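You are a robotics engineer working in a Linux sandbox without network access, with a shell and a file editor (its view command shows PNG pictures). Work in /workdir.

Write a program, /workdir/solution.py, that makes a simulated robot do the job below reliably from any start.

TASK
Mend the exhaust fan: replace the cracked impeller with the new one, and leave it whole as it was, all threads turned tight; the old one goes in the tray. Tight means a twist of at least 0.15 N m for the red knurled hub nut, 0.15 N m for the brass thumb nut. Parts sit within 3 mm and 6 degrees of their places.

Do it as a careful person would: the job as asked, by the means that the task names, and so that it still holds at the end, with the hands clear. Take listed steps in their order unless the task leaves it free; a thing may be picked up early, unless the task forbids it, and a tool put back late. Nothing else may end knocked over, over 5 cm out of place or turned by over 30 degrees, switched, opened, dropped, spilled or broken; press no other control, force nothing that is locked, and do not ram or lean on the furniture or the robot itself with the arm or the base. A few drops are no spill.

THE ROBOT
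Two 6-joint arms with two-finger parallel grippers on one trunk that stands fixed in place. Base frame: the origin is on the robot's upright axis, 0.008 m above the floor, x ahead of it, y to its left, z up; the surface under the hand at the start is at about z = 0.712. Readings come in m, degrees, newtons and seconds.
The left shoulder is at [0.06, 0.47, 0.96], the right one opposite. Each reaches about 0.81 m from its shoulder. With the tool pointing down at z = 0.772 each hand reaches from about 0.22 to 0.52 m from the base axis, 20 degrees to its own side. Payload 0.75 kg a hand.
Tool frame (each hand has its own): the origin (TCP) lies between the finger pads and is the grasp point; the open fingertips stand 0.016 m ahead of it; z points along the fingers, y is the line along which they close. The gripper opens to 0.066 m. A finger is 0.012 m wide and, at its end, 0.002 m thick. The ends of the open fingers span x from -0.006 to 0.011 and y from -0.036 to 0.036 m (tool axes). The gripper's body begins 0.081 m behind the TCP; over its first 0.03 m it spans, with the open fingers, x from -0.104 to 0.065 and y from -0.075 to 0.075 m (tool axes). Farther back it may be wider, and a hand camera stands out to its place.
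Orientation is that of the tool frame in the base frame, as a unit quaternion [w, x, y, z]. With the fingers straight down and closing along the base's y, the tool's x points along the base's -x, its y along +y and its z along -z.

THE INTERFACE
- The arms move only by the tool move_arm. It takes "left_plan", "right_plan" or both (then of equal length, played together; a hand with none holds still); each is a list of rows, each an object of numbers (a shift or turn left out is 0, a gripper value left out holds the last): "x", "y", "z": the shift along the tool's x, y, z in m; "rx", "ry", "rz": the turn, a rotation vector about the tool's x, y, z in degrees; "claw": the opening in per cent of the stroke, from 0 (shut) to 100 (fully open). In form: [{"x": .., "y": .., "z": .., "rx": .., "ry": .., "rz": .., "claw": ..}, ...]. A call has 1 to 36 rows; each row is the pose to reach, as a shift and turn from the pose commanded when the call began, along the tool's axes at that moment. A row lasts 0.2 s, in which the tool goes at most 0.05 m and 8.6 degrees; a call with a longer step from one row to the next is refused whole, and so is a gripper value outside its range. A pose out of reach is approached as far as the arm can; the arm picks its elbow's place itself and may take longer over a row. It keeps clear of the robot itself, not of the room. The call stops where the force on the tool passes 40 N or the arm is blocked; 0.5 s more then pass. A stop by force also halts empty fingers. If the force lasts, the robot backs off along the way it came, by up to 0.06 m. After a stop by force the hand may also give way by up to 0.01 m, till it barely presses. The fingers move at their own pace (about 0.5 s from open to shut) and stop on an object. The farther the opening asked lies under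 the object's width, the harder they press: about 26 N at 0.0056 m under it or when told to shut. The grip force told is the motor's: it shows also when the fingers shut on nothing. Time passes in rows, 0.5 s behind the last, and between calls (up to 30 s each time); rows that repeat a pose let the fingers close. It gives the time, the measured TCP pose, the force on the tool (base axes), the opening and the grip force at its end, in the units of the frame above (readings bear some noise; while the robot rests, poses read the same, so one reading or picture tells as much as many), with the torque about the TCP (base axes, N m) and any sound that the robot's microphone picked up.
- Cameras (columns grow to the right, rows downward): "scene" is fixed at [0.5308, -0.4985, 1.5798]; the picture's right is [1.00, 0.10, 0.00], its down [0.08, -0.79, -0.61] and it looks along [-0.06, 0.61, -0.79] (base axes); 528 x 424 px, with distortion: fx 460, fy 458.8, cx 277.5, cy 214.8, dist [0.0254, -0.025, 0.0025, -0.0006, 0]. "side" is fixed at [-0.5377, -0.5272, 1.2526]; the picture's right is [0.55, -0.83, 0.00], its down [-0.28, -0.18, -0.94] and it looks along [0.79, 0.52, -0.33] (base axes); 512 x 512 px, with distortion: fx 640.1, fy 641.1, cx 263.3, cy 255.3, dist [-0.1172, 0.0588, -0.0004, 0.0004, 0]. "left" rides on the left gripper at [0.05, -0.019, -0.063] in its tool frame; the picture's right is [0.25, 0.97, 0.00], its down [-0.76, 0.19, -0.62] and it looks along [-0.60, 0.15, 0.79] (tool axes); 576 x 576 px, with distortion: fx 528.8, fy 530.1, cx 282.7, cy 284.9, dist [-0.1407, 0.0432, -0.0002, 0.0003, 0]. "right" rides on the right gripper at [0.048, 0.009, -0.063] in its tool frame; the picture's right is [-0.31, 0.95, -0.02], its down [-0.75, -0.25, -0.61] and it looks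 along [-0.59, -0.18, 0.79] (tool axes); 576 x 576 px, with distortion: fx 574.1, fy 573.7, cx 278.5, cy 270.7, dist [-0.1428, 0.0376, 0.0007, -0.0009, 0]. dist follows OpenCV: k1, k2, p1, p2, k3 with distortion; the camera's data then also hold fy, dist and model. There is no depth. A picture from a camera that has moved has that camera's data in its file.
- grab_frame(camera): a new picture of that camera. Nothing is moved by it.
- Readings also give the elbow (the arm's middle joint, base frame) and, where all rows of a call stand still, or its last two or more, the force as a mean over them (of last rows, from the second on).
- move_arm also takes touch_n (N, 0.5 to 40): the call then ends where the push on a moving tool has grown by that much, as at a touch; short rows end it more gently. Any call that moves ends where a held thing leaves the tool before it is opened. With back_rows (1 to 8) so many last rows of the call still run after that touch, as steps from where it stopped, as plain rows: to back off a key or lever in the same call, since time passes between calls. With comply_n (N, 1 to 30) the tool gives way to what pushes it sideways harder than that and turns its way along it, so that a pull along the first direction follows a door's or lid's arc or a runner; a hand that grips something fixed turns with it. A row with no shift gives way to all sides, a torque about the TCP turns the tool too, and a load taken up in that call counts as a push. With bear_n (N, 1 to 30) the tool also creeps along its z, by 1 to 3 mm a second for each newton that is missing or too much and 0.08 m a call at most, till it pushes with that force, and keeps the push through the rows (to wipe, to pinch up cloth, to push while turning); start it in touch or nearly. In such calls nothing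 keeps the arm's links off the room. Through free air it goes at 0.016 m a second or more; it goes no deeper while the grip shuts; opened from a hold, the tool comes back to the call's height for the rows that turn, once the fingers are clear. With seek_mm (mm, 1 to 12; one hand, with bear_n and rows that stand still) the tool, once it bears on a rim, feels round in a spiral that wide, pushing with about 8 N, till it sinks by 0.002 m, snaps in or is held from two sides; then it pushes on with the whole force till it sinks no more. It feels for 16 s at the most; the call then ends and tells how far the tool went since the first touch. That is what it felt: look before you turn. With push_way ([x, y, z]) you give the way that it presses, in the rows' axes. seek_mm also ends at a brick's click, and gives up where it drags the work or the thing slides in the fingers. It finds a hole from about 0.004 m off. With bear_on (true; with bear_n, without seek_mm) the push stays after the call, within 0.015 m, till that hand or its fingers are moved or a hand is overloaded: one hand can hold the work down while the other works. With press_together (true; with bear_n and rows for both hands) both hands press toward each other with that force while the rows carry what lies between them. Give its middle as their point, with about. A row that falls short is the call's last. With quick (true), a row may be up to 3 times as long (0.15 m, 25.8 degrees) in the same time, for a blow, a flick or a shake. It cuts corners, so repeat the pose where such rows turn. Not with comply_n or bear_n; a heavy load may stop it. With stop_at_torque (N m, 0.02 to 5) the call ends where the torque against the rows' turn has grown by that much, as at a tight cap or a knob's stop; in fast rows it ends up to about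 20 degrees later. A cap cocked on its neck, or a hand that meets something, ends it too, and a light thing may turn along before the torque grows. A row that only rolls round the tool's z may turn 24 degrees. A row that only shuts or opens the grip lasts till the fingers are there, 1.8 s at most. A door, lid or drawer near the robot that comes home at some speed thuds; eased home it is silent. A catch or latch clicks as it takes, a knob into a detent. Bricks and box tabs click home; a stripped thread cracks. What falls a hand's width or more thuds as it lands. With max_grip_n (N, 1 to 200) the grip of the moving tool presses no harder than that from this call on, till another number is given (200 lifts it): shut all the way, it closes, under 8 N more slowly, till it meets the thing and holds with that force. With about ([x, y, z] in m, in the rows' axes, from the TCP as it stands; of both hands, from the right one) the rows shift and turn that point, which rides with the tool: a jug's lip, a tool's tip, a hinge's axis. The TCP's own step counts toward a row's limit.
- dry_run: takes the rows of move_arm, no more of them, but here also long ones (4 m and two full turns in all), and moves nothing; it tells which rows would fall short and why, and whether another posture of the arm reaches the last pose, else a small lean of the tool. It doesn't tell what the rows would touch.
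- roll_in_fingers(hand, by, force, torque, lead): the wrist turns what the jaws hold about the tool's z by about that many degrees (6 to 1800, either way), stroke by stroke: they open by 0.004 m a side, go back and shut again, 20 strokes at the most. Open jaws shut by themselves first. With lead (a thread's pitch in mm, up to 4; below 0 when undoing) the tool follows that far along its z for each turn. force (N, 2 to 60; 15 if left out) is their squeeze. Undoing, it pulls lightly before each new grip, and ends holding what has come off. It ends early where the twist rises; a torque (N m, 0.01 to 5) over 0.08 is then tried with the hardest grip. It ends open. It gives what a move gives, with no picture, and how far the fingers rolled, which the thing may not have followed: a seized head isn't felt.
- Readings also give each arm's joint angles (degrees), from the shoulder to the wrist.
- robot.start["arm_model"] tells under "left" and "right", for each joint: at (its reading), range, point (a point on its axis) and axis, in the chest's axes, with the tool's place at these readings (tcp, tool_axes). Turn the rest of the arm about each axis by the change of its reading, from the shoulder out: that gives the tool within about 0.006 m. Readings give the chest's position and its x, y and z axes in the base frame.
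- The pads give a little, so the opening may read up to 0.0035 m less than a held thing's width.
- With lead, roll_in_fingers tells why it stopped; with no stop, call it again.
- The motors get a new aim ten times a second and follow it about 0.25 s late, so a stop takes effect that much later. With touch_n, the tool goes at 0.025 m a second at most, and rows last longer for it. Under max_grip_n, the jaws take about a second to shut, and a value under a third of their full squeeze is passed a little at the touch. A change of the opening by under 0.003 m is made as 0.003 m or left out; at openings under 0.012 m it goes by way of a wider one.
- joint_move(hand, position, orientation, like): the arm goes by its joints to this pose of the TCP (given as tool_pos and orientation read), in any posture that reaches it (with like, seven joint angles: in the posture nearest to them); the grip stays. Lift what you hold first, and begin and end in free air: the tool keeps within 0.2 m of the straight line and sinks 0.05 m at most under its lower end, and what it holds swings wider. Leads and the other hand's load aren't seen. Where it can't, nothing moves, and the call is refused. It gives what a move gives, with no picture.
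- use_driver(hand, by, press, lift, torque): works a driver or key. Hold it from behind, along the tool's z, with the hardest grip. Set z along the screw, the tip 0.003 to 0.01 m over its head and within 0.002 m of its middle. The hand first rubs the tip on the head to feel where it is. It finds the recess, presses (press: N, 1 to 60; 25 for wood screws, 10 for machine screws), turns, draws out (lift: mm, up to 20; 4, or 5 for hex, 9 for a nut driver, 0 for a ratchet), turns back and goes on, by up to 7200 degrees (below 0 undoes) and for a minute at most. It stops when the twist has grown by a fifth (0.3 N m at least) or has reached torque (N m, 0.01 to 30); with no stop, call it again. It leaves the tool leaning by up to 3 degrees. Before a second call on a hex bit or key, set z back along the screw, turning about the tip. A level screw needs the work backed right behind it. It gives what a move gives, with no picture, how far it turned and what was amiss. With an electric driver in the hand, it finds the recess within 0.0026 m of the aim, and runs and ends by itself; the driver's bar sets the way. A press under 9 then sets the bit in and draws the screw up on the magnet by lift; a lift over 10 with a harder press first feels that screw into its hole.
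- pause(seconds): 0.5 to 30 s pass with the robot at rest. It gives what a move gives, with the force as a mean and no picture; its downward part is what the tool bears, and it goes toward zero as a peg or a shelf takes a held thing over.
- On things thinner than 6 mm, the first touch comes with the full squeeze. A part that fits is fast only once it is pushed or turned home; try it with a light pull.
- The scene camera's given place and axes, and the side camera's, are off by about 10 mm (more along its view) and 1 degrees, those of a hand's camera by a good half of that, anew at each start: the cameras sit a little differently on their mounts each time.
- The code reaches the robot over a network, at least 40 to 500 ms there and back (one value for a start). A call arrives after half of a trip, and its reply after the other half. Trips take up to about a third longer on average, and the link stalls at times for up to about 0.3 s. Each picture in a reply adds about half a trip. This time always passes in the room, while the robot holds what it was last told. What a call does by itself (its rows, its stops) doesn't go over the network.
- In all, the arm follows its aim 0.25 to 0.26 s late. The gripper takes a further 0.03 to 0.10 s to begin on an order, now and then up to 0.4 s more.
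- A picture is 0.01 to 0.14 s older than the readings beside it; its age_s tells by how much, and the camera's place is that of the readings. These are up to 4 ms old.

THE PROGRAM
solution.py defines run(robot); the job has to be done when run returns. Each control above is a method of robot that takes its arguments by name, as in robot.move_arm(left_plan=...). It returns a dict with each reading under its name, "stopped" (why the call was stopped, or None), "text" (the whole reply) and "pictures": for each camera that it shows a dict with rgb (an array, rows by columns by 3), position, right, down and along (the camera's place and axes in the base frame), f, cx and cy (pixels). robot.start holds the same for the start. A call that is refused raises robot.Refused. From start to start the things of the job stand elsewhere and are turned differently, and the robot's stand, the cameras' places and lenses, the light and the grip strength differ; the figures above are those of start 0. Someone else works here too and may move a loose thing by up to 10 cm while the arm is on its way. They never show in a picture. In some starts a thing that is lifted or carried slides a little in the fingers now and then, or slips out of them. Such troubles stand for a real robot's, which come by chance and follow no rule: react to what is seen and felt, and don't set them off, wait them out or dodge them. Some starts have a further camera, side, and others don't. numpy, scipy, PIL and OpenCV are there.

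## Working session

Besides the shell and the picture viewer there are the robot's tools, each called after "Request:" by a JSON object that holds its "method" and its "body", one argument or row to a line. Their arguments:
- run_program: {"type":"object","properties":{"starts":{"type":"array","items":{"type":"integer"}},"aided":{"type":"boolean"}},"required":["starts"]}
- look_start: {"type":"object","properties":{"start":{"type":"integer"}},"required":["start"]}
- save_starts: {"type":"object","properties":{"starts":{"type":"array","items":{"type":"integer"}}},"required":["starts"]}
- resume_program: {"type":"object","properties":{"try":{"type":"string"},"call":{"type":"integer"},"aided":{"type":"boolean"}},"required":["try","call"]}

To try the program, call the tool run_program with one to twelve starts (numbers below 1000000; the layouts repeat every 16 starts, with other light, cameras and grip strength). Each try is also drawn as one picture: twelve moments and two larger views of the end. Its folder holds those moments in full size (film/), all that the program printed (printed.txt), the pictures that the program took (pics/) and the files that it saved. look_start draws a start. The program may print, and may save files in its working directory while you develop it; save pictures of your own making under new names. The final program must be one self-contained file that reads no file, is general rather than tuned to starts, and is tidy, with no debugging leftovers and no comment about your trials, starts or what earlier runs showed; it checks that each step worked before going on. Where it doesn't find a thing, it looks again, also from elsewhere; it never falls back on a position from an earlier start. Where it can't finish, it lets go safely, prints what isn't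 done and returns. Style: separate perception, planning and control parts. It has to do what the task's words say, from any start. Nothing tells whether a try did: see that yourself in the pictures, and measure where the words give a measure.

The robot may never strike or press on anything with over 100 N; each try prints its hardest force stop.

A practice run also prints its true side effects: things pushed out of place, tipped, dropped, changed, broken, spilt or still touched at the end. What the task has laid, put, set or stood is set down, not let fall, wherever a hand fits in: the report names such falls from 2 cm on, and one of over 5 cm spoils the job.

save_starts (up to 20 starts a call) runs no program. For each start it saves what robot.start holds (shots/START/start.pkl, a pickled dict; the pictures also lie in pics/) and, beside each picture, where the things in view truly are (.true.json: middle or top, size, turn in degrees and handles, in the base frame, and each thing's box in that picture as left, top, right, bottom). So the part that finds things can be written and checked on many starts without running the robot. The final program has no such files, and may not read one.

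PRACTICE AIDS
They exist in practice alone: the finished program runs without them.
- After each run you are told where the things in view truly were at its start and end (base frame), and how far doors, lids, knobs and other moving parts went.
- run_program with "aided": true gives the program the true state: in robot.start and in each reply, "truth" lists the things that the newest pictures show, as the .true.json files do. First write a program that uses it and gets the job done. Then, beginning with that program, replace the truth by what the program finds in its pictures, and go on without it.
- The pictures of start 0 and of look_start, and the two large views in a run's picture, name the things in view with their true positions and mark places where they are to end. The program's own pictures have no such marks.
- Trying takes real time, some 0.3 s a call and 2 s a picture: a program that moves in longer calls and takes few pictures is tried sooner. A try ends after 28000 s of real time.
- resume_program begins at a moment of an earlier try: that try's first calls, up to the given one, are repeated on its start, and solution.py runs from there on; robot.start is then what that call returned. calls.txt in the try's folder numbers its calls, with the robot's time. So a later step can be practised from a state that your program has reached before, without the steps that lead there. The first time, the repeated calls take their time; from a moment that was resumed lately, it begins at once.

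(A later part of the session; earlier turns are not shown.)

```bash
cd /workdir && cat src/c_perception.py
```

```text
# ======================================================================================
# Perception
# ======================================================================================

# `count` edge points of a shape were matched, which is `share` of those in view.
Fit = namedtuple("Fit", "pose covariance share count")
REACHES = (10, 8, 6, 4, 3, 3)


def spread(shift, tilt, yaw=1e-4, height=None):
    """A covariance for the pose of a thing, from standard deviations in the outer axes."""
    return np.diag([shift, shift, shift if height is None else height, tilt, tilt, yaw]) ** 2


class View:
    """One picture, freed of lens distortion, with the pose of its camera."""

    BORDER = 16
    DIRECTIONS = 16

    def __init__(self, picture):
        self.focal = np.array([picture["f"], picture.get("fy", picture["f"])])
        self.middle = np.array([picture["cx"], picture["cy"]]) + self.BORDER
        raw, straight = np.eye(3), np.eye(3)
        raw[:2] = np.c_[np.diag(self.focal), self.middle - self.BORDER]
        straight[:2] = np.c_[np.diag(self.focal), self.middle]
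        rows, columns = picture["rgb"].shape[:2]
        x, y = cv2.initUndistortRectifyMap(
            raw, np.array(picture.get("dist", np.zeros(5)), float), None, straight,
            (columns + 2 * self.BORDER, rows + 2 * self.BORDER), cv2.CV_32F)
        smooth = cv2.GaussianBlur(np.float32(picture["rgb"]), (0, 0), 0.6)
        self.rgb = cv2.remap(smooth, x, y, cv2.INTER_LINEAR, borderMode=cv2.BORDER_REPLICATE)
        self.free = np.uint8((x > 3) & (x < columns - 4) & (y > 3) & (y < rows - 4))
        self.free[[0, -1]] = self.free[:, [0, -1]] = 0
        left, _, right = np.linalg.svd(np.c_[picture["right"], picture["down"], picture["along"]])
        self.camera = pose_of(picture["position"], left @ right)
        self.maps = {}

    def project(self, points):
        local = carry(inverse(self.camera), points)
        return local[..., :2] / np.maximum(local[..., 2:], 2 * MM) * self.focal + self.middle

    def homogeneous(self, points):
        """Three rows: the points' columns and rows times their depths, and the depths."""
        local = carry(inverse(self.camera), points)
        local[:, :2] = local[:, :2] * self.focal + local[:, 2:] * self.middle
        return np.ascontiguousarray(local.T, np.float32)

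    def rays(self, pixels):
        flat = (np.asarray(pixels) - self.middle) / self.focal
        return np.concatenate([flat, np.ones_like(flat[..., :1])], -1) @ self.camera[:3, :3].T

    def on_level(self, pixels, height):
        """Where the rays through the pixels meet a level plane."""
        rays = self.rays(pixels)
        eye = self.camera[:3, 3]
        return eye + rays * (height - eye[2]) / np.minimum(rays[..., 2:], -1e-3)

    def without(self, hulls, pose, margin=5):
        """The view less what lies behind these convex sets of points."""
        view = copy(self)
        view.free, view.maps = self.free.copy(), {}
        for points in hulls:
            outline = cv2.convexHull(np.int32(np.round(self.project(carry(pose, points)))))
            cv2.fillConvexPoly(view.free, outline, 0)
            cv2.polylines(view.free, [outline], True, 0, 2 * margin)
        return view

    def index(self, pixels):
        """Rows and columns of the pixels; those outside fall on the picture's unused border."""
        whole = np.clip(pixels + 0.5, 0, np.array(self.free.shape[::-1]) - 1).astype(np.int32)
        return whole[..., 1], whole[..., 0]

    def shows(self, pixels):
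        return self.free[self.index(pixels)] > 0

    def outline(self, shape, pose):
        """The shape's visible edges: outer points, pixels, normals in the picture and kinds."""
        own, tangents, kinds = shape.seen_from(carry(inverse(pose), self.camera[:3, 3]))
        points = carry(pose, own)
        pixels = self.project(points)
        along = unit(self.project(carry(pose, own + 0.1 * MM * tangents)) - pixels)
        return points, pixels, np.c_[-along[:, 1], along[:, 0]], kinds

    def nearest_edges(self, pixels, normals, kinds, reach):
        """For each pixel the offset along its normal to the likeliest edge, and its contrast."""
        steps = np.arange(-reach - 3, reach + 3.01, 0.5)
        lines = pixels[:, None] + steps[:, None] * normals[:, None]
        sideways = np.c_[normals[:, 1], -normals[:, 0]][:, None]
        profile = np.mean([cv2.remap(self.rgb, np.float32(lines + k * sideways), None,
                                     cv2.INTER_LINEAR, borderMode=cv2.BORDER_REPLICATE)
                           for k in range(-2, 3)], 0)
        level = profile.mean((1, 2))[:, None] + 20
        jump = profile[:, 8:-4] - profile[:, 4:-8]
        step = np.linalg.norm(jump, axis=2) / level / 1.7
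        green = np.log((profile[..., 1] + 12) / (profile[..., 0] + 12))
        response = np.choose(kinds[:, None], [
            step,
            (step / 2 + (green[:, 4:-8] - green[:, 8:-4]).clip(0))
            * (green[:, :-12] - green[:, 12:] > 0.06),
            jump.mean(2).clip(0) / level])
        steps = steps[7:-7]
        before, here, after = response[:, :-2], response[:, 1:-1], response[:, 2:]
        peaks = here * ((here >= before) & (here > after))
        merit = np.sqrt(peaks) * np.exp(-0.5 * (steps / (0.8 * reach)) ** 2)
        best = np.arange(len(pixels)), merit.argmax(1)
        bend = np.minimum(before[best] - 2 * here[best] + after[best], -1e-9)
        fraction = np.clip(0.5 * (before[best] - after[best]) / bend, -0.5, 0.5)
        return steps[best[1]] + 0.5 * fraction, peaks[best]

    @cached_property
    def gradients(self):
        tones = cv2.GaussianBlur(np.log(self.rgb + 12), (0, 0), 1.0)
        return cv2.Sobel(tones, -1, 1, 0, scale=1 / 8), cv2.Sobel(tones, -1, 0, 1, scale=1 / 8)

    def evidence(self, kind, direction, slack):
        """How much each pixel looks like lying within `slack` of an edge of this kind."""
        if (kind, direction, slack) in self.maps:
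            return self.maps[kind, direction, slack]
        cos, sin = around(np.array(direction * 2 * np.pi / self.DIRECTIONS))[:2].tolist()
        across = cv2.addWeighted(self.gradients[0], cos, self.gradients[1], sin, 0)
        along = cv2.addWeighted(self.gradients[0], -sin, self.gradients[1], cos, 0)
        if kind == STEP:
            mix = np.full((1, 3), 280.0)
            strength = (np.sqrt(cv2.transform(across * across, mix))
                        - 1.5 * np.sqrt(cv2.transform(along * along, mix)))
        else:
            mix = np.array([[33.0, -33, 0]] if kind == GREEN else [[8.0, 8, 8]])
            strength = cv2.transform(across, mix) - 1.5 * abs(cv2.transform(along, mix))
        disc = cv2.getStructuringElement(cv2.MORPH_ELLIPSE, (2 * slack + 1,) * 2)
        near = cv2.dilate(np.clip(strength - 0.1, 0, 1) * self.free, disc)
        clutter = 0.12 + 0.6 * cv2.blur(near, (12 * slack,) * 2)
        self.maps[kind, direction, slack] = self.free * (
            cv2.GaussianBlur(near, (0, 0), 0.6 * slack) - clutter)
        return self.maps[kind, direction, slack]


def refine(view, shape, expected, covariance, start=None, reaches=REACHES):
    """Fits the shape's pose to the edges in the picture, weighed against what was expected."""
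    pose = expected if start is None else start
    trust = np.linalg.inv(covariance)
    for reach in reaches:
        outline = view.outline(shape, pose)
        points, pixels, normals, kinds = (column[view.shows(outline[1])] for column in outline)
        if len(points) < 6:
            return Fit(expected, covariance, 0.0, 0)
        offsets, contrast = view.nearest_edges(pixels, normals, kinds, reach)
        slopes = np.stack([((view.project(points + 1e-5 * axis) - pixels) * normals).sum(1) / 1e-5
                           for axis in np.eye(3)], 1)
        jacobian = np.c_[slopes, np.cross(points - pose[:3, 3], slopes)]
        clarity = np.clip((contrast - 0.02) / 0.06, 0, 1)
        step, pull = np.zeros(6), trust @ gap(pose, expected)
        for width in reach * np.array([1, 0.6, 0.35, 0.25]):
            weighted = jacobian.T * clarity / (1 + ((offsets - jacobian @ step) / width) ** 2) ** 2
            information = weighted @ jacobian + trust
            step = np.linalg.solve(information, weighted @ offsets + pull)
        pose = nudged(pose, step)
    matched = (abs(offsets - jacobian @ step) < 1.2) & (clarity > 0.3)
    return Fit(pose, np.linalg.inv(information), matched.mean(), matched.sum())


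def ladder(half, step):
    return np.arange(-round(half / step), round(half / step) + 1) * step


def grid(halves, steps):
    axes = np.meshgrid(*[ladder(half, step) for half, step in zip(halves, steps)])
    return np.stack([axis.ravel() for axis in axes], 1)


def candidates(view, shape, middle, ranges, slack, thinning=1):
    """Scores poses within the ranges (x, y, z, yaw) of the middle one; gives the best few."""
    points = view.outline(shape, middle)[0]
    ray = points.mean(0) - view.camera[:3, 3]
    pitch = 1.3 * slack * np.linalg.norm(ray) / view.focal[0]
    radius = np.linalg.norm(points - points.mean(0), axis=1).mean()
    lattice = grid(ranges[:3], (pitch, pitch, pitch * max(abs(ray[2]), radius) / radius))
    batches, found = np.array_split(lattice, 1 + len(lattice) // 20000), []
    for yaw, shifts in product(ladder(ranges[3], pitch / radius), batches):
        moves = view.homogeneous(view.camera[:3, 3] + shifts)
        pose = nudged(middle, np.r_[0, 0, 0, 0, 0, yaw])
        points, _, normals, kinds = (column[::thinning] for column in view.outline(shape, pose))
        turns = np.arctan2(normals[:, 1], normals[:, 0]) / (2 * np.pi)
        directions = np.round(turns * view.DIRECTIONS).astype(int)
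        directions %= np.where(kinds == STEP, view.DIRECTIONS // 2, view.DIRECTIONS)
        scores = np.zeros(len(shifts), np.float32)
        for kind, direction in set(zip(kinds, directions)):
            alike = points[(kinds == kind) & (directions == direction)]
            x, y, depth = view.homogeneous(alike)[:, :, None] + moves[:, None]
            depth = np.maximum(depth, 2 * MM)
            scores += cv2.remap(view.evidence(kind, direction, slack), x / depth, y / depth,
                                cv2.INTER_NEAREST).sum(0)
        for _ in range(3):
            best = scores.argmax()
            found.append((scores[best], shifted(pose, shifts[best])))
            scores[np.linalg.norm(shifts - shifts[best], axis=1) < 3 * pitch] = -np.inf
    return found


def foremost(scored, count):
    return [pose for _, pose in sorted(scored, key=lambda one: -one[0])[:count]]


def quality(fit):
    return fit.count * fit.share ** 2


def best_of(fits):
    return max(fits, key=quality, default=Fit(None, None, 0.0, 0))


def most_agreed(fits):
    """Of fits in several views, the one that the others bear out best."""
    def support(fit):
        return quality(fit) + sum(quality(other) for other in fits
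                                  if distance(fit.pose, other.pose) < 20 * MM) * 3

    return max(fits, key=support, default=None)


def locate(view, shape, expected, covariance, slack=3):
    """Finds the shape anywhere within 2.5 standard deviations of the expected pose."""
    ranges = 2.5 * np.sqrt(np.diag(covariance))[[0, 1, 2, 5]]
    starts = foremost(candidates(view, shape, expected, ranges, slack), 4)
    return best_of(refine(view, shape, expected, covariance, start) for start in starts)


def search(view, shape, centre, radius, period, height=2 * MM, tilt=1 * DEG):
    """Fits of an upright shape that stands within `radius` of the centre, turned any way.

    `height` and `tilt` are the standard deviations of the level that it stands on.
    """
    size = 0.4 * (view.camera[2, 3] - centre[2])
    corners = grid((size / 2, size / 2, 0), [size / 2] * 3)
    ranges, scored = (size / 2, size / 2, 2 * height, period / 2), []
    for tile in centre + grid((radius, radius, 0), [size] * 3):
        if view.shows(view.project(tile + corners)).sum() > 1:
            scored += candidates(view, shape, upright(tile), ranges, 5, 1 + shape.count // 180)
    fits, tried = [], []
    for start in foremost(scored, 200):
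        if len(fits) < 12 and sum(distance(start, other) < 15 * MM for other in tried) < 3:
            tried.append(start)
            expected = shifted(start, (centre[2] - start[2, 3]) * UP)
            covariance = spread(30 * MM, tilt, 10 * DEG if period else 1e-4, height)
            fits.append(refine(view, shape, expected, covariance, start, (14, 12) + REACHES))
    return fits


def find_mount(view, mount, opening):
    """Corrects where a hand camera sits by where it sees the fingers."""
    view = copy(view)
    view.camera = mount
    fit = locate(view, fingers_shape(opening), np.eye(4), spread(7 * MM, 1e-4))
    return fit._replace(pose=inverse(fit.pose) @ mount)


Sighting = namedtuple("Sighting", "joints camera fit")
Calibration = namedtuple("Calibration", "chain mount size landmark misfit")


def wobble(point, pivot, shift, angle):
    """The covariance of a pose at `point` that is seen from an unsure pose at `pivot`."""
    arm = lever(point[:3, 3] - pivot[:3, 3])
    return arm @ spread(shift, angle, angle) @ arm.T


def sight(view, joints, shape, pose, rough):
    """A sighting of a landmark whose pose is known well or roughly, if the view shows it."""
    if view.shows(view.outline(shape, pose)[1]).sum() < 150:
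        return None
    doubt = (8 * MM, 2.5 * DEG) if rough else (5 * MM, 1 * DEG)
    fit = locate(view, shape, pose, wobble(pose, view.camera, *doubt), 5)
    fit = refine(view, shape, fit.pose, spread(20 * MM, 5 * DEG, 5 * DEG))
    return Sighting(joints, view.camera, fit) if fit.share > 0.65 and fit.count > 120 else None


def calibrate(chain, mount, sightings, landmark, known):
    """Corrects an arm and its camera so that all sightings of an upright landmark agree.

    Unless the landmark is known, its pose and its size are found too.
    """
    freedom = 1e-3 if known else 1
    deviations = np.r_[np.array([1.5, 1.5, 1.5, 3, 2, 3, 0.5, 0.5, 0.5]) * DEG, [6 * MM] * 3,
                       freedom * np.array([0.05, 0.05, 0.05, 0, 0, 10 * DEG, 0.04])]
    whiteners = [np.linalg.inv(np.linalg.cholesky(
        4 * fit.covariance + wobble(fit.pose, camera, 0.6 * MM, 0.15 * DEG)))
        for _, camera, fit in sightings]

    def explain(numbers):
        offsets, twist, shift, step, growth = np.split(numbers * deviations, [6, 9, 12, 18])
        size, place = 1 + growth[0], nudged(landmark, step)
        arm = chain.corrected(offsets, shift)
        pivot = 0.5 * FINGER_TIP * UP
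        seat = pose_of(pivot, turn(twist)) @ shifted(mount, -pivot)
        misfit = []
        for (joints, camera, fit), whitener in zip(sightings, whiteners):
            local = inverse(camera) @ fit.pose
            local[:3, 3] *= size
            misfit.append(whitener @ gap(place, arm.forward(joints)[0] @ seat @ local))
        return Calibration(arm, seat, size, place, np.concatenate(misfit))

    return explain(least_squares(lambda numbers: np.r_[explain(numbers).misfit, numbers],
                                 np.zeros(len(deviations)), loss="soft_l1", f_scale=3).x)


def bare_table(views, points):
    """Which points of a level grid lie on a bare surface: there the views show the same pattern."""
    window = (21, 21)
    patterns = []
    for view in views:
        pixels = np.float32(view.project(points))
        tone = cv2.remap(np.log(cv2.blur(view.rgb, (3, 3)).sum(2) + 30), pixels, None,
                         cv2.INTER_LINEAR)
        detail = cv2.GaussianBlur(tone, (0, 0), 1) - cv2.GaussianBlur(tone, (0, 0), 3)
        detail /= np.sqrt(cv2.GaussianBlur(detail * detail, (0, 0), 3)) + 1e-3
        patterns.append(detail * view.shows(pixels))
    likeness = np.zeros(points.shape[:2])
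    for first, second in combinations(patterns, 2):
        energy = np.maximum(cv2.blur(first * first, window), cv2.blur(second * second, window))
        for shift in product(range(-2, 3), repeat=2):
            common = cv2.blur(first * np.roll(second, shift, (0, 1)), window)
            likeness = np.maximum(likeness, common / (energy + 0.05))
    return likeness > 0.55


class Thing:
    """Something with a shape, a last known pose, and the turn after which it looks the same."""

    def __init__(self, name, shape, period=0.0):
        self.name, self.shape, self.period = name, shape, period
        self.pose = None
        self.on_pin = False

    def turned_like(self, pose, yaw):
        """Of the poses that look like the given one, that with its yaw nearest to `yaw`."""
        angle = wrap(yaw - yaw_of(pose))
        if self.period:
            angle -= wrap(angle, self.period)
        return pose @ upright((0, 0, 0), angle)


class Part(Thing):
    """A part of the fan. It sits on a pin (the shaft or the studs) that ends at `pin` height.

    It is gripped where it is `width` wide, with the fingertips `tips` above its foot.
    """

    def __init__(self, name, shape, scale, seat, pin, width, tips, period=0.0, thread=(0, 0)):
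        super().__init__(name, shape.placed(scale=scale), period)
        self.seat = upright(scale * np.array(seat, float))
        self.travel = scale * (pin - seat[2])
        self.width, self.tips = scale * width, scale * tips
        self.pitch, self.thread = scale * np.array(thread)
        self.on_pin = True
        self.rise = 0.0
        self.parking = None


class Bench:
    """What is known about the fan, its parts and the tray."""

    def __init__(self, scale):
        self.scale = scale
        self.fan = Thing("fan", housing_shape().placed(scale=scale), np.pi)
        self.tray = Thing("tray", tray_shape().placed(scale=MM), np.pi / 2)
        self.near_nut, self.far_nut = (
            Part(name, thumb_nut_shape(), scale, (x, 0, 65), STUD_TOP, 26, 5.5, thread=(1, 6.8))
            for name, x in (("near thumb nut", -POST_OFFSET), ("far thumb nut", POST_OFFSET)))
        self.guard = Part("guard", guard_shape(), scale, (0, 0, 61), STUD_TOP, 32, 40, np.pi)
        self.hub_nut = Part("hub nut", hub_nut_shape(), scale, (0, 0, 72), SHAFT_TOP, 26.6, 2.5,
                            thread=(1.25, 6.6))
        self.collar = Part("collar", collar_shape(), scale, (0, 0, 62), SHAFT_TOP, 21, 2.2)
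        self.old, self.new = (
            Part(name, impeller_shape(), scale, (0, 0, 32), SHAFT_TOP, 34, 18.5, 2 * np.pi / 5)
            for name in ("cracked impeller", "new impeller"))
        self.new.on_pin = False
        self.parts = [self.near_nut, self.far_nut, self.guard, self.hub_nut, self.collar,
                      self.old, self.new]
        self.table = None

    def set_fan(self, pose):
        self.fan.pose = pose
        for part in self.parts:
            if part.on_pin:
                part.pose = self.above_seat(part, part.rise)

    def above_seat(self, part, rise):
        return self.fan.pose @ shifted(part.seat, rise * UP)

    def assembly(self, without=None):
        """The fan's shape with the parts that are on it; a guard hides what is under it."""
        shape = housing_shape() + stud_shape().placed((POST_OFFSET, 0, 0)).repeated(2)
        parts = [self.near_nut, self.far_nut, self.guard]
        if not self.guard.on_pin:
            shape += rim_shape() + shaft_shape()
            parts = self.parts
            if not (self.old.on_pin or self.new.on_pin):
                shape += motor_shape()
        return sum((part.shape.placed(part.seat[:3, 3] + part.rise * UP, yaw_of(part.seat))
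                    for part in parts if part.on_pin and part is not without),
                   shape.placed(scale=self.scale))

    def shape_of(self, thing):
        return self.assembly() if thing is self.fan else thing.shape

    def standing(self, *besides):
        """The things whose places on the table are known."""
        things = [self.fan, self.tray] + [part for part in self.parts if not part.on_pin]
        return [thing for thing in things if thing.pose is not None and thing not in besides]

    def obstacles(self, *besides):
        return [(self.shape_of(thing), thing.pose) for thing in self.standing(*besides)]

    def in_tray(self, pose):
        return abs(carry(inverse(self.tray.pose), pose[:3, 3])[:2]).max() < 30 * MM

    def scan(self, view, thing, centre, radius):
        """The best fit of a thing on the table near the centre, where nothing else stands."""
        for other in self.standing(thing, self.tray):
            view = view.without(self.shape_of(other).hulls, other.pose)
        level = np.r_[centre[:2], self.table]
        eye = view.camera[:3, 3]
        unsure = 0.04 * (eye[2] - self.table) if thing is self.tray else 3 * MM
        fit = best_of(search(view, self.shape_of(thing), level, radius, thing.period, unsure))
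        if fit.count and thing is self.tray:
            position = view.on_level(view.project(fit.pose[:3, 3]), self.table)
            return fit._replace(pose=upright(position, yaw_of(fit.pose)))
        return fit
```

```bash
cd /workdir && cat src/d_planning.py src/e_control.py
```

```text
# ======================================================================================
# Planning
# ======================================================================================

HAND_LENGTH = 0.2
WRIST_REACH = 0.588
TRUNK_FRONT = 0.25
CLUTTER = 0.14
ROLL_LIMIT = 166 * DEG


class Kinematics:
    """One arm's chain of six joints, given at the joint angles `home`."""

    def __init__(self, home, points, axes, tool):
        self.home, self.points, self.axes, self.tool = home, points, axes, tool
        self.shoulder = points[1]

    def corrected(self, offsets, shift):
        """The chain whose joints stand off their readings, and whose foot is shifted."""
        return Kinematics(self.home - offsets, self.points + shift, self.axes,
                          shifted(self.tool, shift))

    def forward(self, joints):
        """The tool's pose and its Jacobian."""
        pose, points, axes = np.eye(4), [], []
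        for angle, point, axis in zip(joints - self.home, self.points, self.axes):
            points.append(carry(pose, point))
            axes.append(pose[:3, :3] @ axis)
            rotation = turn(axis * angle)
            pose = pose @ pose_of(point - rotation @ point, rotation)
        pose = pose @ self.tool
        return pose, np.c_[np.cross(axes, pose[:3, 3] - np.array(points)), axes].T

    def solve(self, pose, joints):
        """The joint angles for a pose, starting from nearby ones."""
        for _ in range(40):
            reached, jacobian = self.forward(joints)
            step = np.linalg.solve(jacobian.T @ jacobian + 1e-6 * np.eye(6),
                                   jacobian.T @ gap(reached, pose))
            joints = joints + step / max(1, abs(step).max() / 0.3)
            if abs(step).max() < 1e-4:
                break
        return joints

    def slack(self, joints):
        """Middle and half width of the band in which a joint's aim may lie without moving it."""
        pose = self.forward(joints)[0]
        weight = pose[:3, 3] - 0.6 * HAND_LENGTH * pose[:3, 2]
        reach = np.linalg.norm((weight - self.shoulder)[:2])
        middle = np.array([0, 0.1 - 3.2 * reach, -0.2, 0, 0, 0])
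        half = np.array([0.13, 0.55 + reach, 0.33, 0.15, 0.22, 0.2])
        return middle * DEG, half * DEG

    def bearing(self, position):
        x, y = (position - self.shoulder)[:2]
        return np.arctan2(y, x)

    def spare_reach(self, pose):
        wrist = pose[:3, 3] - HAND_LENGTH * pose[:3, 2]
        return WRIST_REACH - np.linalg.norm(wrist - self.shoulder)

    def within_reach(self, pose):
        """The pose, drawn toward the shoulder as far as the arm's length demands."""
        for _ in range(4):
            outward = around(self.bearing(pose[:3, 3]))
            pose = shifted(pose, min(self.spare_reach(pose), 0) * outward)
        return pose

    def straight_path(self, joints, goal, stride):
        """Joint angles along a straight line; the hand rolls the way that its range allows."""
        start = self.forward(joints)[0]
        roll = np.clip(wrap(self.solve(goal, joints)[5]), -1.03 * ROLL_LIMIT, 1.03 * ROLL_LIMIT) - joints[5]
        whole = gap(start, goal @ upright((0, 0, 0), roll))
        count = int(np.ceil(max(np.linalg.norm(whole[:3]) / stride,
                                np.linalg.norm(whole[3:] - roll * start[:3, 2]) / (6.5 * DEG), 1)))
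        path = []
        for share in np.arange(1, count + 1) / count:
            joints = self.solve(nudged(start, share * whole) @ upright((0, 0, 0), -share * roll), joints)
            path.append(joints)
        return path


def vantage(chain, target, height, swing=0.0):
    """A pose of the hand from which its camera sees the target and what is round it."""
    heading = chain.bearing(target) + swing
    position = target + height * (UP - 0.6 * around(heading))
    position[0] = max(position[0], TRUNK_FRONT)
    position = chain.within_reach(pointing_down(position))[:3, 3]
    x, y, _ = target - position + 0.02 * around(heading)
    return pointing_down(position, np.arctan2(y, x))


def grasp(part, pose, heading, lean=0.0):
    """The hand's pose to hold a part, the fingers leaning toward the heading.

    A nut is held on the axis that the hand rolls about, other parts in the middle of the pads.
    """
    pads = np.array([(0.4 if part.pitch else 2) * MM, 0, FINGER_TIP - 5 * MM])
    middle = carry(pose, (part.tips + 5 * MM + 4 * MM * np.sin(lean)) * UP)
    return pointing_down(middle, heading) @ pose_of(rotation=turn((0, -lean, 0))) @ pose_of(-pads)


def least_lean(chain, part, *places):
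    """The least lean with which the hand gets to the part at each (pose, heading); else None."""
    for lean in np.arange(0, 37, 3) * DEG:
        if all(chain.spare_reach(grasp(part, pose, heading, lean)) > 6 * MM
               for pose, heading in places):
            return lean
    return None


def workplace(chain, bench):
    """The fan's pose nearest to its present one where the hand stands upright on each nut."""
    inward = -around(chain.bearing(bench.far_nut.pose[:3, 3]))
    lacking = -chain.spare_reach(grasp(bench.far_nut, bench.far_nut.pose, 0))
    return shifted(bench.fan.pose, inward * (lacking + 16 * MM if lacking > -6 * MM else 0))


class Floor:
    """A map of the table top: where it is known to be, and where there is room on it."""

    CELL = 4.5 * MM

    def __init__(self, views, height):
        x, y = np.meshgrid(np.arange(0.12, 0.8, self.CELL / 3),
                           np.arange(-0.45, 0.85, self.CELL / 3), indexing="ij")
        points = np.stack([x, y, np.full_like(x, height)], -1)
        self.points = points[::3, ::3]
        bare = np.uint8(bare_table(views, points)[::3, ::3])
        for operation in (cv2.MORPH_OPEN, cv2.MORPH_CLOSE):
            bare = cv2.morphologyEx(bare, operation, self.disc(18 * MM))
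        self.table = bare

    def disc(self, radius):
        return cv2.getStructuringElement(cv2.MORPH_ELLIPSE,
                                         (2 * round(radius / self.CELL) + 1,) * 2)

    def cells(self, points):
        return np.int32(np.round((points - self.points[0, 0])[:, 1::-1] / self.CELL))

    def footprint(self, shape, pose, margin):
        mask = np.zeros_like(self.table)
        for hull in shape.hulls:
            cv2.fillConvexPoly(mask, cv2.convexHull(self.cells(carry(pose, hull))), 1)
        return cv2.dilate(mask, self.disc(margin))

    def add_under(self, thing):
        self.table |= self.footprint(thing.shape, thing.pose, 35 * MM)

    def distances(self, position):
        return np.linalg.norm((self.points - position)[..., :2], axis=-1)

    @cached_property
    def low(self):
        """Where nothing tall and unknown stands; the robot's own side of the table is open."""
        table = cv2.morphologyEx(self.table, cv2.MORPH_CLOSE, self.disc(35 * MM))
        in_front = (table.cumsum(0) == 0) & table.any(0)
        return table | in_front & (self.points[..., 0] < 0.36)

    def roomy(self):
        """Where the hand keeps clear of all that may be tall."""
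        return cv2.erode(self.low, self.disc(0.1)) > 0

    def relief(self, taken, margin):
        """The heights to keep above, with a margin round each (shape, pose) taken."""
        heights = np.float32(self.points[..., 2] + CLUTTER * (1 - self.low))
        hulls = [carry(pose, hull) for shape, pose in taken for hull in shape.hulls]
        for hull in sorted(hulls, key=lambda hull: hull[:, 2].max()):
            cv2.fillConvexPoly(heights, cv2.convexHull(self.cells(hull)), hull[:, 2].max())
        return cv2.dilate(heights, self.disc(margin))

    def headroom(self, relief, points):
        columns, rows = np.clip(self.cells(points), 0, np.array(relief.shape[::-1]) - 1).T
        return (points[:, 2] - relief[rows, columns]).min()

    def spot(self, shape, yaws, taken, costs, margin):
        """The cheapest pose at which the shape keeps its distance from each (shape, pose) taken."""
        free = cv2.erode(self.table, self.disc(22 * MM))
        for other, pose in taken:
            free &= 1 - self.footprint(other, pose, 0)
        half, options = round(0.15 / self.CELL), []
        for yaw in yaws:
            own = self.footprint(shape, upright(self.points[half, half], yaw), margin)
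            fitting = np.where(cv2.erode(free, own[:2 * half + 1, :2 * half + 1]), costs, np.inf)
            cell = np.unravel_index(fitting.argmin(), fitting.shape)
            options.append((fitting[cell], upright(self.points[cell], yaw)))
        cost, pose = min(options, key=lambda option: option[0])
        return pose if np.isfinite(cost) else None


def plan_parking(floor, chain, bench, fan_pose):
    """A place for each part that comes off, as far apart as the room allows; else None."""
    from_shoulder = floor.distances(chain.shoulder)
    from_fan = floor.distances(fan_pose[:3, 3])
    handy = (floor.roomy() & (floor.points[..., 0] > TRUNK_FRONT + 0.04)
             & (from_shoulder < WRIST_REACH - 0.025) & (from_fan > 0.13))
    stretch = np.where(handy, 0.5 * abs(from_shoulder - 0.4), np.inf)
    for margin in np.array([34, 28, 22, 16]) * MM:
        taken = [(thing.shape, thing.pose) for thing in bench.standing()]
        taken += [(bench.fan.shape, fan_pose), (solid(0.11, 0, 0), bench.new.pose)]
        places = {}
        for part in (bench.guard, bench.old, bench.near_nut, bench.far_nut, bench.hub_nut,
                     bench.collar):
            yaws = np.arange(-90, 31, 30) * DEG if part is bench.guard else [0]
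            large = part in (bench.guard, bench.old)
            shape = part.shape.repeated(6) if part is bench.old else part.shape
            costs = stretch + abs(from_fan - (0.32 if large else 0))
            places[part] = floor.spot(shape, yaws, taken, costs, margin / 2 if large else margin)
            if places[part] is None:
                break
            taken.append((shape, places[part]))
        else:
            return places
    return None


# ======================================================================================
# Control
# ======================================================================================

STROKE = 66 * MM
FAST, SLOW, CREEP = 30 * MM, 8 * MM, 2.5 * MM


class Setback(Exception):
    """A step did not work out; it may be tried again."""


class Arm:
    """One arm with its hand and camera. It makes up for the sag and friction of the joints."""

    ROWS = 36
    JOINTS = [0, 1, 3, 4, 5, 6]

    def __init__(self, robot, side):
        self.robot, self.side, self.reply = robot, side, robot.start
        angles, points, axes = (np.array(robot.start["arm_model"][side][name])[self.JOINTS]
                                for name in ("at", "point", "axis"))
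        self.senses = np.r_[np.ones(5), -np.sign(axes[5] @ self.reading[:3, 2])]
        self.nominal = Kinematics(self.senses * angles * DEG,
                                  points + robot.start["chest position"],
                                  self.senses[:, None] * unit(axes), self.reading)
        self.chain = self.nominal
        self.joints = self.chain.home
        self.aim = self.reading
        self.sag = np.zeros(6)
        self.load, self.hold = None, None
        self.mount = inverse(self.reading) @ View(robot.start["pictures"][side]).camera

    # ---- readings

    def read(self, name):
        return np.array(self.reply[f"{self.side}_{name}"])

    @property
    def reading(self):
        quaternion = np.roll(self.read("orientation"), -1)
        return pose_of(self.read("tool_pos"), Rotation.from_quat(quaternion).as_matrix())

    @property
    def pose(self):
        """The hand's pose by the chain as the camera has calibrated it."""
        return self.chain.forward(self.joints)[0]

    @property
    def opening(self):
        return float(self.read("gripper_width"))

    @property
    def twist(self):
        """The torque against a clockwise roll, the joint's own friction included."""
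        return -self.read("wrist_torque") @ self.reading[:3, 2]

    def photograph(self):
        view = View(self.robot.grab_frame(camera=self.side)["pictures"][self.side])
        view.camera = self.pose @ self.mount
        return view

    def placed(self, view, joints, opening):
        """A view as taken at these joint angles, without the fingers."""
        pose = self.chain.forward(joints)[0]
        view.camera = pose @ self.mount
        return view.without(finger_hulls(opening), pose)

    def look(self):
        return self.placed(self.photograph(), self.joints, self.opening)

    # ---- moves

    def note(self, reply):
        self.reply = reply
        angles = self.senses * self.read("joint angles")[self.JOINTS] * DEG
        self.joints = self.nominal.solve(self.reading, angles)

    def send(self, rows, **options):
        self.note(self.robot.move_arm(**{f"{self.side}_plan": rows}, **options))
        if self.reply["stopped"]:
            self.aim = self.reading
            raise Setback(self.reply["stopped"])

    def play(self, aims, claw=None):
        """Commands a series of poses, one for each row."""
        while aims:
            rows = []
            for aim in aims[:self.ROWS]:
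                step = inverse(self.aim) @ aim
                numbers = np.r_[step[:3, 3], turn_vector(step) / DEG]
                if np.linalg.norm(numbers[3:]) > 120:
                    break
                rows.append(dict(zip(("x", "y", "z", "rx", "ry", "rz"), numbers.tolist())))
            if claw is not None:
                rows[0]["claw"] = claw
            self.aim, aims = aims[len(rows) - 1], aims[len(rows):]
            self.send(rows)
            if "out of reach" in self.reply["text"]:
                self.anchor()
                raise Setback("the hand does not get there")

    def aim_for(self, joints, directions=0.0):
        """The pose to command so that joints which move in these directions get there."""
        middle, half = self.chain.slack(joints)
        return self.nominal.forward(joints + middle + self.sag + directions * half)[0]

    def anchor(self):
        """In free air: commands an absolute pose, so that the aim is known exactly."""
        self.aim = self.aim_for(self.joints)
        quaternion = np.roll(Rotation.from_matrix(self.aim[:3, :3]).as_quat(), 1)
        self.note(self.robot.joint_move(hand=self.side, position=self.aim[:3, 3].tolist(),
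                                        orientation=quaternion.tolist()))

    def move(self, *goals, stride=FAST, opening=None, free=True):
        """Goes along straight lines. Moves through free air teach how much the joints sag."""
        path = [self.joints]
        for goal in goals:
            path += self.chain.straight_path(path[-1], goal, stride)
        path.insert(-1, 0.3 * path[-2] + 0.7 * path[-1])
        directions, aims = np.zeros(6), []
        for before, after in zip(path, path[1:]):
            directions = np.clip(directions + (after - before) / (0.12 * DEG), -1, 1)
            if not aims:
                aims.append(self.aim_for(before, directions))
            aims.append(self.aim_for(after, directions))
        aims = self.subdivided(aims) + [aims[-1]] * 2 + [self.aim_for(path[-1])]
        self.play(aims, None if opening is None else 100 * opening / STROKE)
        if free:
            self.sag += 0.5 * np.clip(path[-1] - self.joints, -2 * DEG, 2 * DEG)

    def travel(self, goal, level, opening=None):
        """Goes up, across at no less than the given height, and down."""
        up, across = (self.chain.within_reach(shifted(pose, max(level - pose[2, 3], 0) * UP))
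                      for pose in (self.pose, goal))
        self.move(up, up, across, across, self.chain.within_reach(goal), opening=opening)

    def subdivided(self, aims):
        """The poses, with more in between where a row would be too long."""
        result = []
        for before, after in zip([self.aim] + aims, aims):
            step = gap(before, after)
            count = int(max(np.linalg.norm(step[:3]) / 0.047, np.linalg.norm(step[3:]) / (8 * DEG))) + 1
            result += [nudged(before, step * (k + 1) / count) for k in range(count)]
        return result

    def settle(self, goal, tolerance=0.8 * MM, tries=4):
        """Corrects until the readings show the goal; heights count half."""
        for _ in range(tries):
            if np.linalg.norm(gap(self.pose, goal)[:3] * (1, 1, 0.5)) < tolerance:
                return
            self.move(goal, stride=SLOW)

    def press(self, depth):
        """Leans on what the hand holds by aiming that far below it; a depth of 0 eases off."""
        joints = self.chain.solve(shifted(self.pose, -depth * UP), self.joints)
        directions = np.clip((joints - self.joints) / (0.12 * DEG), -1, 1)
        self.play(self.subdivided([self.aim_for(joints, directions)] * 2))

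    def grip(self, force):
        self.send([{"claw": 0}], max_grip_n=force)

    def open(self, opening):
        self.send([{"claw": 100 * opening / STROKE}])

    def roll(self, angle, pitch=0.0):
        """Rolls clockwise about the fingers' axis, following a thread of that pitch."""
        count, advance = int(abs(angle) / (23.5 * DEG)) + 1, pitch * angle / (2 * np.pi)
        self.aim = self.aim @ upright(advance * UP, angle)
        self.send([{"rz": share * angle / DEG, "z": share * advance}
                   for share in np.arange(1, count + 1) / count])

    def roll_to(self, angle, pitch=0.0):
        """Rolls to an angle that is counted clockwise from the middle of the joint's range."""
        self.roll(angle + self.joints[5], pitch)
```

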